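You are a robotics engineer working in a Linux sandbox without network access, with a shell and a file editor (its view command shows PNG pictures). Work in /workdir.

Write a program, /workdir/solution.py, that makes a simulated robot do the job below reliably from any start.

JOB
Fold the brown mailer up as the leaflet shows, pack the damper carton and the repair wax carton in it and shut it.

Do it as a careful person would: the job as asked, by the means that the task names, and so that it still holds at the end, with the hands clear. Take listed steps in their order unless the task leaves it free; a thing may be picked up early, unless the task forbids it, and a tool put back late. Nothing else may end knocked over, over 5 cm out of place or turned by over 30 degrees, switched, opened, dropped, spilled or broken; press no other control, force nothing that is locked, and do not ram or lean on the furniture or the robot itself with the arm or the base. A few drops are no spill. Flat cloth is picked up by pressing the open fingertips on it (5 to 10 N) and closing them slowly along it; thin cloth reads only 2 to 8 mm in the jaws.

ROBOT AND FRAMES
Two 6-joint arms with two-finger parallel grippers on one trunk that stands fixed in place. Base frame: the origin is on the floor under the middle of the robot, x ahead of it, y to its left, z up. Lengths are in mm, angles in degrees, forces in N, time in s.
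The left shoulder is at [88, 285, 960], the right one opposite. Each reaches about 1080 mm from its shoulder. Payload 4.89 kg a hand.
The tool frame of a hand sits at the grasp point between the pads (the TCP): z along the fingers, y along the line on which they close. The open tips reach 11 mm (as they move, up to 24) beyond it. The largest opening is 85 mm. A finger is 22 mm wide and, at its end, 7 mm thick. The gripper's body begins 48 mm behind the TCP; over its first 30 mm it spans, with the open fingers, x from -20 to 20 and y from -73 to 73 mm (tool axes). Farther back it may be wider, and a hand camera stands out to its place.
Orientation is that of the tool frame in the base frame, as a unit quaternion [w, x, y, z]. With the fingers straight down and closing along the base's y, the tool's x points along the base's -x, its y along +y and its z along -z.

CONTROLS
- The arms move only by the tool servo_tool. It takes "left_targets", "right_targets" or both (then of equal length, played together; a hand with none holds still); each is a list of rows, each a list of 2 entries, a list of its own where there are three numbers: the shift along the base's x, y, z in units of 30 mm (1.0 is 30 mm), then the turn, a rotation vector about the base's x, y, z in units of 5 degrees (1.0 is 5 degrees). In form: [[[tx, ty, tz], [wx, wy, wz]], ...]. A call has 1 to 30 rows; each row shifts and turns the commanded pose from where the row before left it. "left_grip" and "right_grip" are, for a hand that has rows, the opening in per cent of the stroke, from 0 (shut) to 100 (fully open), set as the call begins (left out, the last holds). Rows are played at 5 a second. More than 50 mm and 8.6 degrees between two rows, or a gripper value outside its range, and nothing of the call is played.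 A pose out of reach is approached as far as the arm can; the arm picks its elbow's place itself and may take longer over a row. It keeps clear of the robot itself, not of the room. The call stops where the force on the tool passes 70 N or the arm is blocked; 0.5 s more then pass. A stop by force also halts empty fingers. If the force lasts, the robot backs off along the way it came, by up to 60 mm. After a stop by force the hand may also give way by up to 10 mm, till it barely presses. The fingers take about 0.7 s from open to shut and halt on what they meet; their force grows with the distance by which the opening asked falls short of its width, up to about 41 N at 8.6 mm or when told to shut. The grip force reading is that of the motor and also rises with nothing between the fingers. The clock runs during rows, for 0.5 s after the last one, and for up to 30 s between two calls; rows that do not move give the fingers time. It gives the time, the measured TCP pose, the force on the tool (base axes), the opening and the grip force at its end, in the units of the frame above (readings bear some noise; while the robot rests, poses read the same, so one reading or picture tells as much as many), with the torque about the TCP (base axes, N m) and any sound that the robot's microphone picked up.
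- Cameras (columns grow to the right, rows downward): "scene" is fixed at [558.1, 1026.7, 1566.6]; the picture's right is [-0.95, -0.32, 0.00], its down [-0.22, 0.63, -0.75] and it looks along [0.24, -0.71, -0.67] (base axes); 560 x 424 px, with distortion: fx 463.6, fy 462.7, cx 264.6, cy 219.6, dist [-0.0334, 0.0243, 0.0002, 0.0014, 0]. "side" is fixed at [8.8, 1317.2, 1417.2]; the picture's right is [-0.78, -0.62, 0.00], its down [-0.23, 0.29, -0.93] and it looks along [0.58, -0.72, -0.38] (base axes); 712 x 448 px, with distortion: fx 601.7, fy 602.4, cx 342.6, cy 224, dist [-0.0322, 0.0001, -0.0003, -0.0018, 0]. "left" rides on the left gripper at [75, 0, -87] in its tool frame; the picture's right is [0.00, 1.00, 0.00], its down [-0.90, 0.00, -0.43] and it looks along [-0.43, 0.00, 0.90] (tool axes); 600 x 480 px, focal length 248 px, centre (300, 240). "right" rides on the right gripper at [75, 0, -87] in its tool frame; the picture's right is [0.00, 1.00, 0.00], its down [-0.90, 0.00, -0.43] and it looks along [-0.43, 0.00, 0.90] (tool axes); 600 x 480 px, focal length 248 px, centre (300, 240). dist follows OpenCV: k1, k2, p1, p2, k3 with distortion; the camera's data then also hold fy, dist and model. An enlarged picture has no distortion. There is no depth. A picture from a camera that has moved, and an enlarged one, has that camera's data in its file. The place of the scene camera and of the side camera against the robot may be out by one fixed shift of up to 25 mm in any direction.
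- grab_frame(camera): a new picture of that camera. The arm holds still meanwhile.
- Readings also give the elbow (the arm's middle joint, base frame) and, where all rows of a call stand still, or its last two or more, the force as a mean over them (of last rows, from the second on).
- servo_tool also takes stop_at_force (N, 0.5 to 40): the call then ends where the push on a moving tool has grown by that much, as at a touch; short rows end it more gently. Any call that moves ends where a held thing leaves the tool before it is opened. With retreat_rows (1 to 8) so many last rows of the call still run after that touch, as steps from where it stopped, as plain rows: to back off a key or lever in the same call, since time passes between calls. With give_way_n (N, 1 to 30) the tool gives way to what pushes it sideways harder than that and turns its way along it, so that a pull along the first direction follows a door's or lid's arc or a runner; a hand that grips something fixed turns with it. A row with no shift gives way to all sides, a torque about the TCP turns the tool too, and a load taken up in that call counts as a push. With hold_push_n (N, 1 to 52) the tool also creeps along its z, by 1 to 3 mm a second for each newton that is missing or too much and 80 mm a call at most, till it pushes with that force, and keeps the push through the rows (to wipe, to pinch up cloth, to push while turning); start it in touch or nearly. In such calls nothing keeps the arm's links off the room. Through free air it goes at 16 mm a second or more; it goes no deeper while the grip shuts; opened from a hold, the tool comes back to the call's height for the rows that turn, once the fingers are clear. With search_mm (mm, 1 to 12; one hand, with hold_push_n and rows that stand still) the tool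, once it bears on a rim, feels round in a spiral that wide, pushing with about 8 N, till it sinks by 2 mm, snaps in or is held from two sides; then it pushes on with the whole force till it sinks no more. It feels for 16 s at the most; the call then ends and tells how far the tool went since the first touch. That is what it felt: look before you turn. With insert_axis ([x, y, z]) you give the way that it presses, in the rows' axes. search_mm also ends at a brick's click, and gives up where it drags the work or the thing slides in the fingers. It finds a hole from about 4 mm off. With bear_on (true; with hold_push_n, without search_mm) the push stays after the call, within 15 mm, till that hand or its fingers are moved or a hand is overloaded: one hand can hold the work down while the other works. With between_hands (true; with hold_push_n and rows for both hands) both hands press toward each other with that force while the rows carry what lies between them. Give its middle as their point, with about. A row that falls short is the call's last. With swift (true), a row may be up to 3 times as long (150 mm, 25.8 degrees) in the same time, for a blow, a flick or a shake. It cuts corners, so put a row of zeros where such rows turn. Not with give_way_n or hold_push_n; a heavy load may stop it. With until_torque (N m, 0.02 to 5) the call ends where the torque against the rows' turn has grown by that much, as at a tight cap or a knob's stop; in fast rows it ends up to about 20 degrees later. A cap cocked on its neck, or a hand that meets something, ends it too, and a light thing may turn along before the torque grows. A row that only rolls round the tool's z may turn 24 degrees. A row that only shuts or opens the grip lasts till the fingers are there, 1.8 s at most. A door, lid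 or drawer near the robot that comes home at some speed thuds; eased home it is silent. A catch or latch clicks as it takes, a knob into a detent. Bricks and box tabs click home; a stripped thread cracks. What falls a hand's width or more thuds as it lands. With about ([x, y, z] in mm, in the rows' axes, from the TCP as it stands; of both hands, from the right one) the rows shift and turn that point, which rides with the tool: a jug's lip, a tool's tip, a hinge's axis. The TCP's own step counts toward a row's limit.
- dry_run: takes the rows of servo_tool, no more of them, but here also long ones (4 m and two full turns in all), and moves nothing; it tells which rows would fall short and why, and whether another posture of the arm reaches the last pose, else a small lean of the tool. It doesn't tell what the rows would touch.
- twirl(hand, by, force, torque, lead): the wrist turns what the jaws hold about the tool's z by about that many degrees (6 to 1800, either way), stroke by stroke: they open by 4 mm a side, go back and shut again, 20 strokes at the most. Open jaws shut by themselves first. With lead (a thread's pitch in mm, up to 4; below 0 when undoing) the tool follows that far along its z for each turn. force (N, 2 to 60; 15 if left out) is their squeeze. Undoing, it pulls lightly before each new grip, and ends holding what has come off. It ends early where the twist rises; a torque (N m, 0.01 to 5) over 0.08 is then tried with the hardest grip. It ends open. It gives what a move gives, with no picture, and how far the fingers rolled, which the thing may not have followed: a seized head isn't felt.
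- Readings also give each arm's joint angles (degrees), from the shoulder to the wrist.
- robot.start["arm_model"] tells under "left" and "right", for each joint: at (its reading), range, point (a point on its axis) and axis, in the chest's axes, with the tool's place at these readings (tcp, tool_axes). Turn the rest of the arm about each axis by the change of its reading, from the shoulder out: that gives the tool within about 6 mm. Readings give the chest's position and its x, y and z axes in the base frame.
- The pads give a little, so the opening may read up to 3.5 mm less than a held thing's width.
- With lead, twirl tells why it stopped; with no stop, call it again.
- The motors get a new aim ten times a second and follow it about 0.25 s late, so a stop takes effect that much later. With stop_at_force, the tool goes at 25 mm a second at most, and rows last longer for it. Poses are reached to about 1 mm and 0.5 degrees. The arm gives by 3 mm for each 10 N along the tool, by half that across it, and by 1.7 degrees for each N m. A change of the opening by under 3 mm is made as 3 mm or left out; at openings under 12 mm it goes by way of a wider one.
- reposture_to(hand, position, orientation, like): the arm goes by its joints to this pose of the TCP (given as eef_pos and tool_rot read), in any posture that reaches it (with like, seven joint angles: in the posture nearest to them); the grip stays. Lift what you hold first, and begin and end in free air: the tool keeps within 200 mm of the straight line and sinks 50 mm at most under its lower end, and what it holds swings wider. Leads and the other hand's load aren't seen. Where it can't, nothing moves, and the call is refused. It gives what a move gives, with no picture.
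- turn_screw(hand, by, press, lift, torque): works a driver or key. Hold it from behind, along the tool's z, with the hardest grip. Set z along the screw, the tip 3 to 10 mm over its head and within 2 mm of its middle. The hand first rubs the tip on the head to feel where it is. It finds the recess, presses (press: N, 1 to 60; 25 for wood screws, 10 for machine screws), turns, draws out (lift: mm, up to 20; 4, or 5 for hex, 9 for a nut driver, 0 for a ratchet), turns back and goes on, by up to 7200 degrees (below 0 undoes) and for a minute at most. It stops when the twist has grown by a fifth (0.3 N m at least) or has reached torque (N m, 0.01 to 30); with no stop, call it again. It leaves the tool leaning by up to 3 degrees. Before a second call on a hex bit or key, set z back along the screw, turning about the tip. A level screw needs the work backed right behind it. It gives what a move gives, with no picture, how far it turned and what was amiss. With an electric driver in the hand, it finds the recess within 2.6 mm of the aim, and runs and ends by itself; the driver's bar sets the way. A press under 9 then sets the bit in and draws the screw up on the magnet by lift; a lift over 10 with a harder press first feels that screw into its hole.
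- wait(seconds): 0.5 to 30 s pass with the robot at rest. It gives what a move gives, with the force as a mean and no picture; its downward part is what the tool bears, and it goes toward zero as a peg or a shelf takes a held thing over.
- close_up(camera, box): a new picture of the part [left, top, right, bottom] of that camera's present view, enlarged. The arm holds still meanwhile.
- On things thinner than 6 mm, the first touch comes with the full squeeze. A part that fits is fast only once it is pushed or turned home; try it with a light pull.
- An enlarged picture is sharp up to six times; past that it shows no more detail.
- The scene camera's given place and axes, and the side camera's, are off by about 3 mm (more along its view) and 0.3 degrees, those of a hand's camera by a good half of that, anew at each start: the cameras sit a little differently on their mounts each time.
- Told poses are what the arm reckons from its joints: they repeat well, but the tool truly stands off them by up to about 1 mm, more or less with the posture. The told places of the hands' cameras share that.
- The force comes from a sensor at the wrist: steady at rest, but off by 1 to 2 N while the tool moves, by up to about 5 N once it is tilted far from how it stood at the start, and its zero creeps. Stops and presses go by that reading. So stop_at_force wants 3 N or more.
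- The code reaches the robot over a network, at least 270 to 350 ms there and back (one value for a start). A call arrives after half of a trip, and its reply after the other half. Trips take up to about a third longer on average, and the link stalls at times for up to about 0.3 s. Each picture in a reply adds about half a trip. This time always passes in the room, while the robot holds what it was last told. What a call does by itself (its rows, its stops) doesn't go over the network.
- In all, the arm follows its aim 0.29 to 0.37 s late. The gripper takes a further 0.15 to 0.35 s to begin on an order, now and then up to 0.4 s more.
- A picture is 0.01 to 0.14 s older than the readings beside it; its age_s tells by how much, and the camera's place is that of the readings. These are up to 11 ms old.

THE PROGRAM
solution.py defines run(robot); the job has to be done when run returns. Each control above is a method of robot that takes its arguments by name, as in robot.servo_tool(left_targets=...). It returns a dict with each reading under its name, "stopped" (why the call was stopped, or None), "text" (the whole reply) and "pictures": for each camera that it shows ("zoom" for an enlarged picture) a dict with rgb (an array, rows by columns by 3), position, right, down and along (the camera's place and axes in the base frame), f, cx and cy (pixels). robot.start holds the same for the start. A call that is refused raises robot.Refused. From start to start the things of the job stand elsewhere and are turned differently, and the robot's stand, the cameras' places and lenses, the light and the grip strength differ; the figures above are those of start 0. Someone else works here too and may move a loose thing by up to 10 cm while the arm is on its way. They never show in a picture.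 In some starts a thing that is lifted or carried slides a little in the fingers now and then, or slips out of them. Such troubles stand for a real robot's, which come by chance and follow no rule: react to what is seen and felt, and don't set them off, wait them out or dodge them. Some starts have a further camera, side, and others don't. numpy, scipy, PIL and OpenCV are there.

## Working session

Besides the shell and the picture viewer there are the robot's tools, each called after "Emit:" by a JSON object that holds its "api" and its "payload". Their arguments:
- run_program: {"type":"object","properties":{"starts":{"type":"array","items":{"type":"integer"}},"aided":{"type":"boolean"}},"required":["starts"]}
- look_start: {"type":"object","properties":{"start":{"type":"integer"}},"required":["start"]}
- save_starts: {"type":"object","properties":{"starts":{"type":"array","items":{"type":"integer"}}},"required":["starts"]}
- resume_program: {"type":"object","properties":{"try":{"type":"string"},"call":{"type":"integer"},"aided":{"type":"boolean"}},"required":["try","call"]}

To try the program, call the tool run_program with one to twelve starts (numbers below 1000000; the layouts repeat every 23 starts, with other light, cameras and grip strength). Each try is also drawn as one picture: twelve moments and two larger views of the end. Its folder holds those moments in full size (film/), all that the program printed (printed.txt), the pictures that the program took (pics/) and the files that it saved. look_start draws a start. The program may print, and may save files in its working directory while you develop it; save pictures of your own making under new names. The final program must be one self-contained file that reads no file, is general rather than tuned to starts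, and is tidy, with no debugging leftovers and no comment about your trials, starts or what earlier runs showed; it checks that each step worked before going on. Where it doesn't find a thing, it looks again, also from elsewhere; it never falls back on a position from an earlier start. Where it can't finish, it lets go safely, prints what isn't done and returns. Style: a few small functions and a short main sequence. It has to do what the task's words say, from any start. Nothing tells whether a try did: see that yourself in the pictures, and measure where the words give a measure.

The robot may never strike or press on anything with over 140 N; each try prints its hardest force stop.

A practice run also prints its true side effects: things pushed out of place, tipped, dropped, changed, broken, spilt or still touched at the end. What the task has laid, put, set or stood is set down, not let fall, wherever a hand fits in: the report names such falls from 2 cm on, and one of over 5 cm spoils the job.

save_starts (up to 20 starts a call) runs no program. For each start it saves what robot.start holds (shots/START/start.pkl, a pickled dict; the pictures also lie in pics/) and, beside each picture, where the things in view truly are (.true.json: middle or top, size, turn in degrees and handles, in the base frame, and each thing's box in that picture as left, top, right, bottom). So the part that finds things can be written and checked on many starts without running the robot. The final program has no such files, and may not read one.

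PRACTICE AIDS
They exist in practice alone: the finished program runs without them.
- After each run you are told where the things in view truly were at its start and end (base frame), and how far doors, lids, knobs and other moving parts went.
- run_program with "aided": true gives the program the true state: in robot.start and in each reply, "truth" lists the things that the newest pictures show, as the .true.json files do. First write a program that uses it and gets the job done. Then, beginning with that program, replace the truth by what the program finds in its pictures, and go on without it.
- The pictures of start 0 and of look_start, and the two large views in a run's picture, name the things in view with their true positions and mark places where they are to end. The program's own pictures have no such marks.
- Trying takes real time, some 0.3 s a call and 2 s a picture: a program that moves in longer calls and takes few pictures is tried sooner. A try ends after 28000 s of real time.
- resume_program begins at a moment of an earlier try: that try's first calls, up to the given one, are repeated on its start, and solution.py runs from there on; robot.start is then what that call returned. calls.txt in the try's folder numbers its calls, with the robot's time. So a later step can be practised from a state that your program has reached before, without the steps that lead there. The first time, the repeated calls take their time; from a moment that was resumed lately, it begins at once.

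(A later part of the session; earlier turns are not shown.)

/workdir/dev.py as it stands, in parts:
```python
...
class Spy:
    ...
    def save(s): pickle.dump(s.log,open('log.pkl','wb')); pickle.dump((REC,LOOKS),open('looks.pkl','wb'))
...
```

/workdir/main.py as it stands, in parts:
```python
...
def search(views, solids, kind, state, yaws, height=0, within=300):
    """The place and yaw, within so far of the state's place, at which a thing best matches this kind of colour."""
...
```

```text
truly, parts that move: brown mailer left wall top turns from 90 (shut) to 0 (open) degrees: 0 at the start, 0 to 98.8 on the way, 80.6 at the end; brown mailer left inner wall turns from 90 (shut) to 0 (open) degrees: 0 at the start, 0 to 108.2 on the way, 98.6 at the end; brown mailer left front ear turns from 90 (shut) to 0 (open) degrees: -0 at the start, -35.8 to 114.6 on the way, 89.5 at the end; brown mailer left outer wall turns from 90 (shut) to 0 (open) degrees: -0 at the start, -0 to 90.2 on the way, 89.6 at the end; brown mailer left back ear turns from 90 (shut) to 0 (open) degrees: 0 at the start, -75.8 to 117.8 on the way, 89.5 at the end; brown mailer front wall turns from 90 (shut) to 0 (open) degrees: 0 at the start, -11.5 to 149.1 on the way, 89.3 at the end; brown mailer back wall turns from 90 (shut) to 0 (open) degrees: -0 at the start, -0.4 to 161.1 on the way, 91.1 at the end; brown mailer left lid wing turns from 90 (shut) to 0 (open) degrees: 0 at the start, 0 to 160.6 on the way, 92.4 at the end

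start 234: the program ran to its end; ended at 839 s after 363 calls; force stops 0; side effects: none; picture: runs/067_start234/film.png
truly, at the start (base frame, mm): brown mailer middle [678.0, 264.0, 741.0], turned -86.0 degrees; damper carton middle [870.0, -144.0, 761.0], turned 158.0 degrees; brown mailer inside top [682.0, 264.0, 743.0], turned -86.0 degrees; repair wax carton middle [840.0, -218.0, 760.0], turned 158.0 degrees; brown mailer front wall middle [590.0, 258.0, 741.0], turned to -0.0 degrees (shut 90.0, open 0.0); brown mailer left front ear middle [584.0, 373.0, 741.0], turned to -0.0 degrees (shut 90.0, open 0.0); brown mailer left outer wall middle [669.0, 389.0, 741.0], turned to -0.0 degrees (shut 90.0, open 0.0); brown mailer left wall top middle [667.0, 424.0, 741.0], turned to 0.0 degrees (shut 90.0, open 0.0); brown mailer left inner wall middle [665.0, 458.0, 741.0], turned to 0.0 degrees (shut 90.0, open 0.0); brown mailer right front ear middle [599.0, 143.0, 741.0], turned to -0.0 degrees (shut 90.0, open 0.0); brown mailer back wall middle [766.0, 270.0, 741.0], turned to -0.0 degrees (shut 90.0, open 0.0); brown mailer left back ear middle [757.0, 385.0, 741.0], turned to 0.0 degrees (shut 90.0, open 0.0); brown mailer right outer wall middle [686.0, 139.0, 741.0], turned to -0.0 degrees (shut 90.0, open 0.0); brown mailer right wall top middle [689.0, 105.0, 741.0], turned to 0.0 degrees (shut 90.0, open 0.0); brown mailer right back ear middle [772.0, 155.0, 741.0], turned to 0.0 degrees (shut 90.0, open 0.0); spares board middle [858.0, -174.0, 746.0], turned 158.0 degrees
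truly, at the end (base frame, mm): brown mailer middle [661.0, 181.0, 741.0], turned -89.0 degrees; damper carton middle [691.0, 183.0, 752.0], turned -90.0 degrees; brown mailer inside top [665.0, 181.0, 743.0], turned -89.0 degrees; repair wax carton middle [643.0, 178.0, 751.0], turned 91.0 degrees; brown mailer left wall top middle [660.0, 271.0, 805.0], turned to 81.2 degrees (shut 90.0, open 0.0); brown mailer right wall top middle [663.0, 91.0, 805.0], turned to 81.2 degrees (shut 90.0, open 0.0); brown mailer right lid wing middle [663.0, 99.0, 780.0], turned to 89.0 degrees (shut 90.0, open 0.0); brown mailer left lid wing middle [661.0, 262.0, 780.0], turned to 91.6 degrees (shut 90.0, open 0.0); brown mailer right outer wall middle [663.0, 88.0, 773.0], turned to 89.6 degrees (shut 90.0, open 0.0); brown mailer left outer wall middle [660.0, 274.0, 773.0], turned to 89.6 degrees (shut 90.0, open 0.0); brown mailer right front ear middle [631.0, 90.0, 772.0], turned to 89.5 degrees (shut 90.0, open 0.0); brown mailer right inner wall middle [663.0, 95.0, 775.0], turned to 98.0 degrees (shut 90.0, open 0.0); brown mailer left inner wall middle [660.0, 267.0, 775.0], turned to 98.1 degrees (shut 90.0, open 0.0); brown mailer left front ear middle [628.0, 271.0, 772.0], turned to 89.5 degrees (shut 90.0, open 0.0); brown mailer left back ear middle [691.0, 272.0, 771.0], turned to 89.5 degrees (shut 90.0, open 0.0); brown mailer right back ear middle [694.0, 91.0, 771.0], turned to 89.5 degrees (shut 90.0, open 0.0)
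truly, parts that move: brown mailer front wall turns from 90 (shut) to 0 (open) degrees: -0 at the start, -11.1 to 152 on the way, 89.2 at the end; brown mailer left front ear turns from 90 (shut) to 0 (open) degrees: -0 at the start, -46.9 to 117 on the way, 89.5 at the end; brown mailer left outer wall turns from 90 (shut) to 0 (open) degrees: -0 at the start, -0 to 90.2 on the way, 89.6 at the end; brown mailer left wall top turns from 90 (shut) to 0 (open) degrees: 0 at the start, 0 to 99.1 on the way, 81.2 at the end; brown mailer left inner wall turns from 90 (shut) to 0 (open) degrees: 0 at the start, 0 to 108.1 on the way, 98.1 at the end; brown mailer right front ear turns from 90 (shut) to 0 (open) degrees: -0 at the start, -46.9 to 115.4 on the way, 89.5 at the end; brown mailer back wall turns from 90 (shut) to 0 (open) degrees: -0 at the start, -0.5 to 161.4 on the way, 91.1 at the end; brown mailer left back ear turns from 90 (shut) to 0 (open) degrees: 0 at the start, -76.3 to 122 on the way, 89.5 at the end
A snag, trying to pack the repair wax carton: stopped in row 5 (right hand): the held thing left the tool; the commanded pose is now the measured one
```

```bash
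cd /workdir && cmp main.py solution.py && echo same && for d in runs/067_*; do echo "$d: $(cat $d/printed.txt | tr '\n' '|' | cut -c1-200)"; done; ls runs/067_start216 runs/067_start216/film; cat mont.py; ls runs/067_start216/pics | tail -5
```

```text
same
runs/067_start216: 
runs/067_start217: 
runs/067_start218: A snag, trying to pack the repair wax carton: stopped in row 4 (right hand): the held thing left the tool; the commanded pose is now the measured one|
runs/067_start219: 
runs/067_start220: 
runs/067_start221: 
runs/067_start222: 
runs/067_start230: 
runs/067_start231: 
runs/067_start232: 
runs/067_start233: 
runs/067_start234: A snag, trying to pack the repair wax carton: stopped in row 5 (right hand): the held thing left the tool; the commanded pose is now the measured one|
runs/067_start216:
calls.txt
film
film.png
pics
printed.txt
solution.py

runs/067_start216/film:
00_0s.png
01_41s.png
02_67s.png
03_108s.png
04_138s.png
05_200s.png
06_252s.png
07_347s.png
08_431s.png
09_593s.png
10_702s.png
11_820s.png
import sys
from PIL import Image
out=sys.argv[1]; nc=int(sys.argv[2]); w=int(sys.argv[3]); fs=sys.argv[4:]
ims=[Image.open(f).convert('RGB') for f in fs]
ims=[i.resize((w,int(i.height*w/i.width)),Image.LANCZOS) for i in ims]
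h=max(i.height for i in ims)
W=Image.new('RGB',(w*nc,h*((len(ims)+nc-1)//nc)))
for k,i in enumerate(ims): W.paste(i,(w*(k%nc),h*(k//nc)))
W.save(out)
390_zoom.png
406_zoom.json
406_zoom.png
407_zoom.json
407_zoom.png
```

```bash
cd /workdir && fs=""; for d in runs/067_*; do fs="$fs $(ls $d/pics/*_zoom.png | sort -V | tail -1)"; done; python - $fs <<'E'
import sys
from PIL import Image, ImageDraw
fs=sys.argv[1:]
W=Image.new('RGB',(4*420,3*315))
for k,f in enumerate(fs):
    i=Image.open(f).convert('RGB'); w,h=i.size
    i=i.crop((int(w*.2),int(h*.15),int(w*.8),int(h*.75))).resize((420,315),Image.LANCZOS)
    ImageDraw.Draw(i).text((5,5),f.split('/')[1],fill=(255,0,0))
    W.paste(i,(420*(k%4),315*(k//4)))
W.save('end067.png')
E
```

```text
(no output)
```

View /workdir/end067.png

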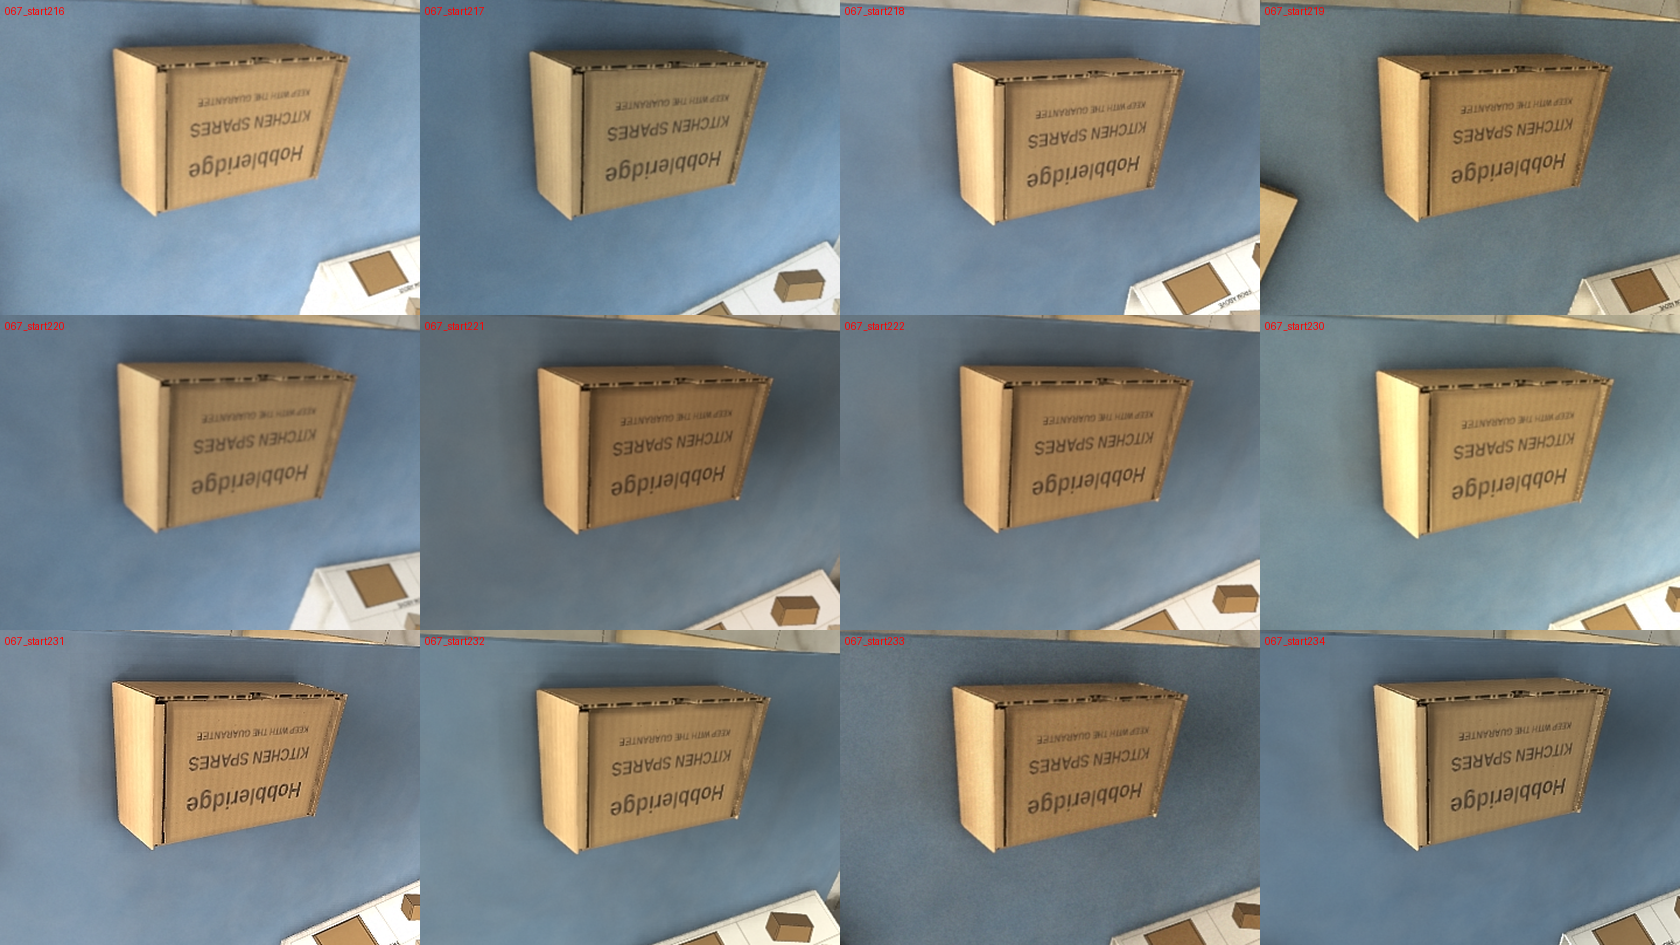

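View /workdir/runs/067_start234/film.png

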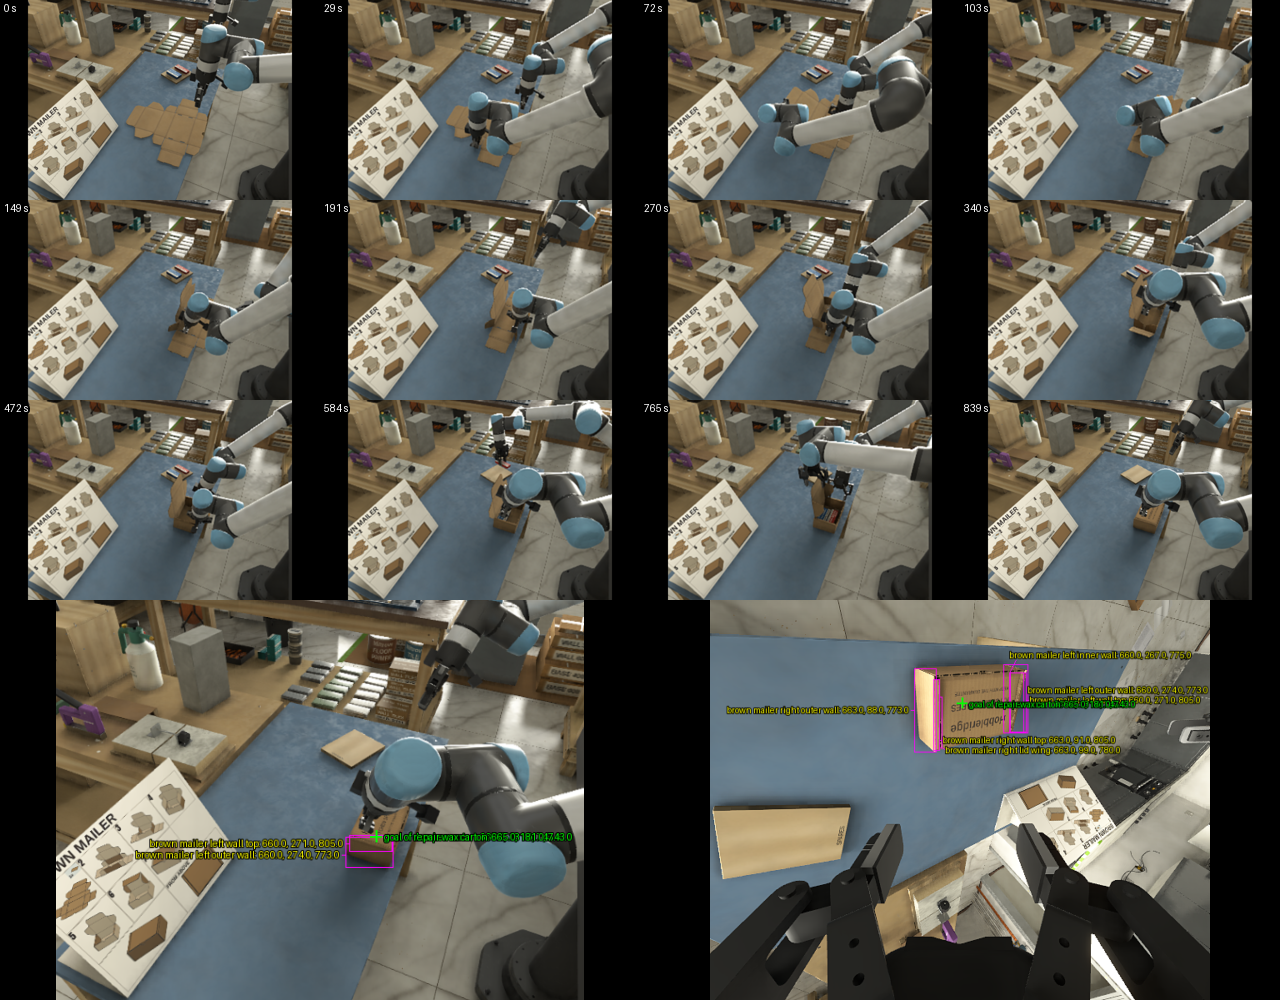

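```bash
cd /workdir && for s in 218 234; do echo == $s; head -3 runs/067_start$s/calls.txt | cut -c1-200; grep -n -i -E "left the tool|thud" runs/067_start$s/calls.txt | cut -c1-220; sed -n 250,300p runs/067_start$s/calls.txt | cut -c1-130; done; grep -l -i thud runs/067_*/calls.txt; cmp runs/067_start216/solution.py solution.py && echo "tested file = solution.py"
```

```text
== 218
1 2.2 s servo_tool
2 2.5 s close_up
3 3.0 s close_up
250 560.3 s close_up
251 563.1 s servo_tool
252 565.2 s servo_tool
253 566.8 s servo_tool
254 573.3 s servo_tool
255 574.4 s servo_tool
256 577.9 s servo_tool
257 578.2 s close_up
258 578.7 s close_up
259 582.2 s servo_tool
260 582.5 s close_up
261 587.5 s servo_tool
262 587.8 s close_up
263 590.5 s servo_tool
264 592.9 s servo_tool
265 594.5 s servo_tool
266 596.6 s servo_tool
267 597.7 s servo_tool
268 598.0 s close_up
269 602.0 s servo_tool
270 604.1 s servo_tool
271 606.0 s servo_tool
272 608.1 s servo_tool
273 611.7 s servo_tool
274 612.2 s close_up
275 612.7 s close_up
276 617.9 s servo_tool
277 618.2 s close_up
278 618.7 s close_up
279 621.2 s servo_tool
280 623.3 s servo_tool
281 628.0 s servo_tool
282 630.3 s servo_tool
283 637.2 s servo_tool
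284 639.3 s servo_tool
285 641.2 s servo_tool
286 644.5 s servo_tool
287 646.6 s servo_tool
288 651.1 s servo_tool
289 652.6 s servo_tool
290 657.5 s servo_tool
291 660.6 s servo_tool
292 661.8 s servo_tool
293 663.3 s servo_tool
294 666.6 s servo_tool
295 666.9 s close_up
296 667.4 s close_up
297 673.2 s servo_tool
298 673.5 s close_up
299 674.0 s close_up
300 676.5 s servo_tool
== 234
1 1.9 s servo_tool
2 2.2 s close_up
3 2.7 s close_up
250 567.3 s servo_tool
251 567.6 s close_up
252 569.7 s servo_tool
253 570.0 s close_up
254 576.4 s servo_tool
255 576.7 s close_up
256 579.6 s servo_tool
257 581.9 s servo_tool
258 583.7 s servo_tool
259 585.4 s servo_tool
260 592.0 s servo_tool
261 593.2 s servo_tool
262 597.4 s servo_tool
263 597.7 s close_up
264 598.2 s close_up
265 602.4 s servo_tool
266 602.7 s close_up
267 604.6 s servo_tool
268 605.0 s close_up
269 611.1 s servo_tool
270 611.4 s close_up
271 614.4 s servo_tool
272 616.5 s servo_tool
273 618.3 s servo_tool
274 620.8 s servo_tool
275 622.0 s servo_tool
276 622.3 s close_up
277 626.5 s servo_tool
278 628.7 s servo_tool
279 630.5 s servo_tool
280 632.6 s servo_tool
281 636.3 s servo_tool
282 636.5 s close_up
283 637.0 s close_up
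284 642.4 s servo_tool
285 642.7 s close_up
286 643.2 s close_up
287 645.9 s servo_tool
288 648.0 s servo_tool
289 652.9 s servo_tool
290 655.2 s servo_tool
291 662.2 s servo_tool
292 664.4 s servo_tool
293 666.3 s servo_tool
294 668.9 s servo_tool
295 671.7 s servo_tool
296 676.3 s servo_tool
297 677.8 s servo_tool
298 680.0 s servo_tool
299 683.6 s servo_tool
300 686.7 s servo_tool
tested file = solution.py
```

```bash
cd /workdir && python - <<'E'
import glob,re
from PIL import Image, ImageDraw
rows=[]
for s,lo,hi in ((218,246,270),(234,250,277)):
    calls=[l.split() for l in open(f'runs/067_start{s}/calls.txt')]
    ups=[int(c[0]) for c in calls if c[-1]=='close_up']
    fs=sorted(glob.glob(f'runs/067_start{s}/pics/*_zoom.png'),key=lambda f:int(re.search(r'(\d+)_zoom',f).group(1)))
    print(s,len(ups),len(fs))
    rows.append([(n,f) for n,f in zip(ups,fs) if lo<=n<=hi])
    print([n for n,f in rows[-1]])
n=max(map(len,rows))
W=Image.new('RGB',(5*330,4*248))
for r,row in enumerate(rows):
    for k,(c,f) in enumerate(row[:10]):
        i=Image.open(f).convert('RGB').resize((330,248),Image.LANCZOS)
        ImageDraw.Draw(i).text((5,5),f"{f.split('/')[1]} call {c}",fill=(255,0,0))
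        W.paste(i,(330*(k%5),248*(2*r+k//5)))
W.save('slip067.png')
E
```

```text
218 88 88
[246, 248, 250, 257, 258, 260, 262, 268]
234 91 91
[251, 253, 255, 263, 264, 266, 268, 270, 276]
```

View /workdir/slip067.png

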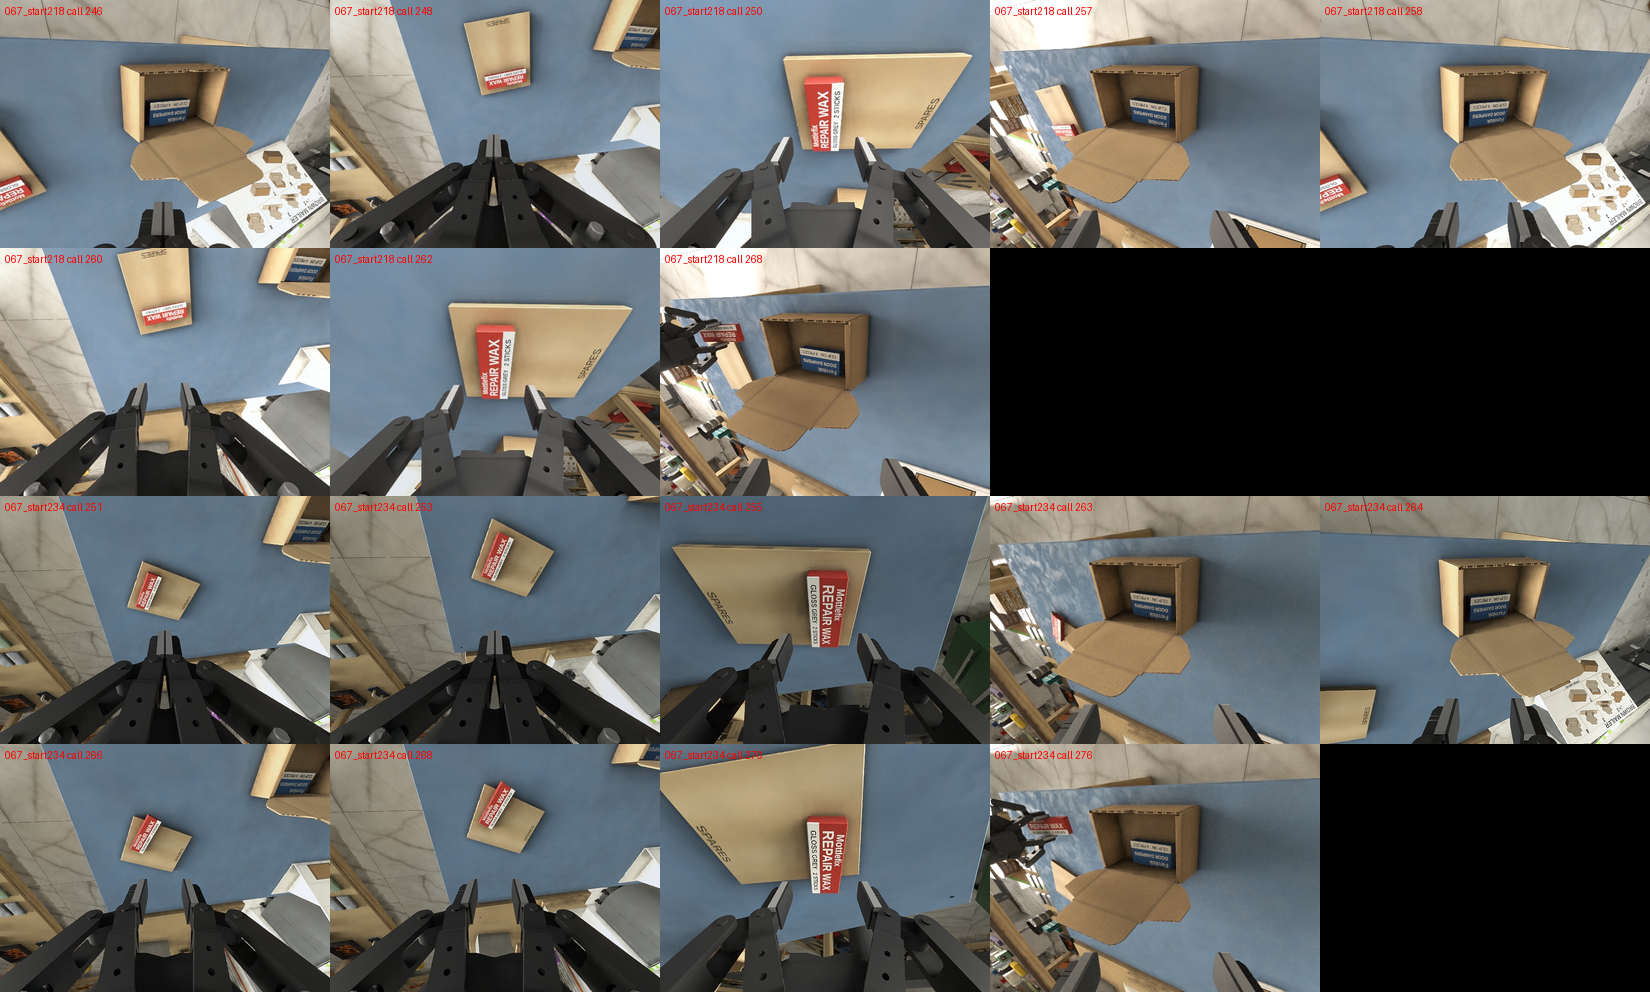

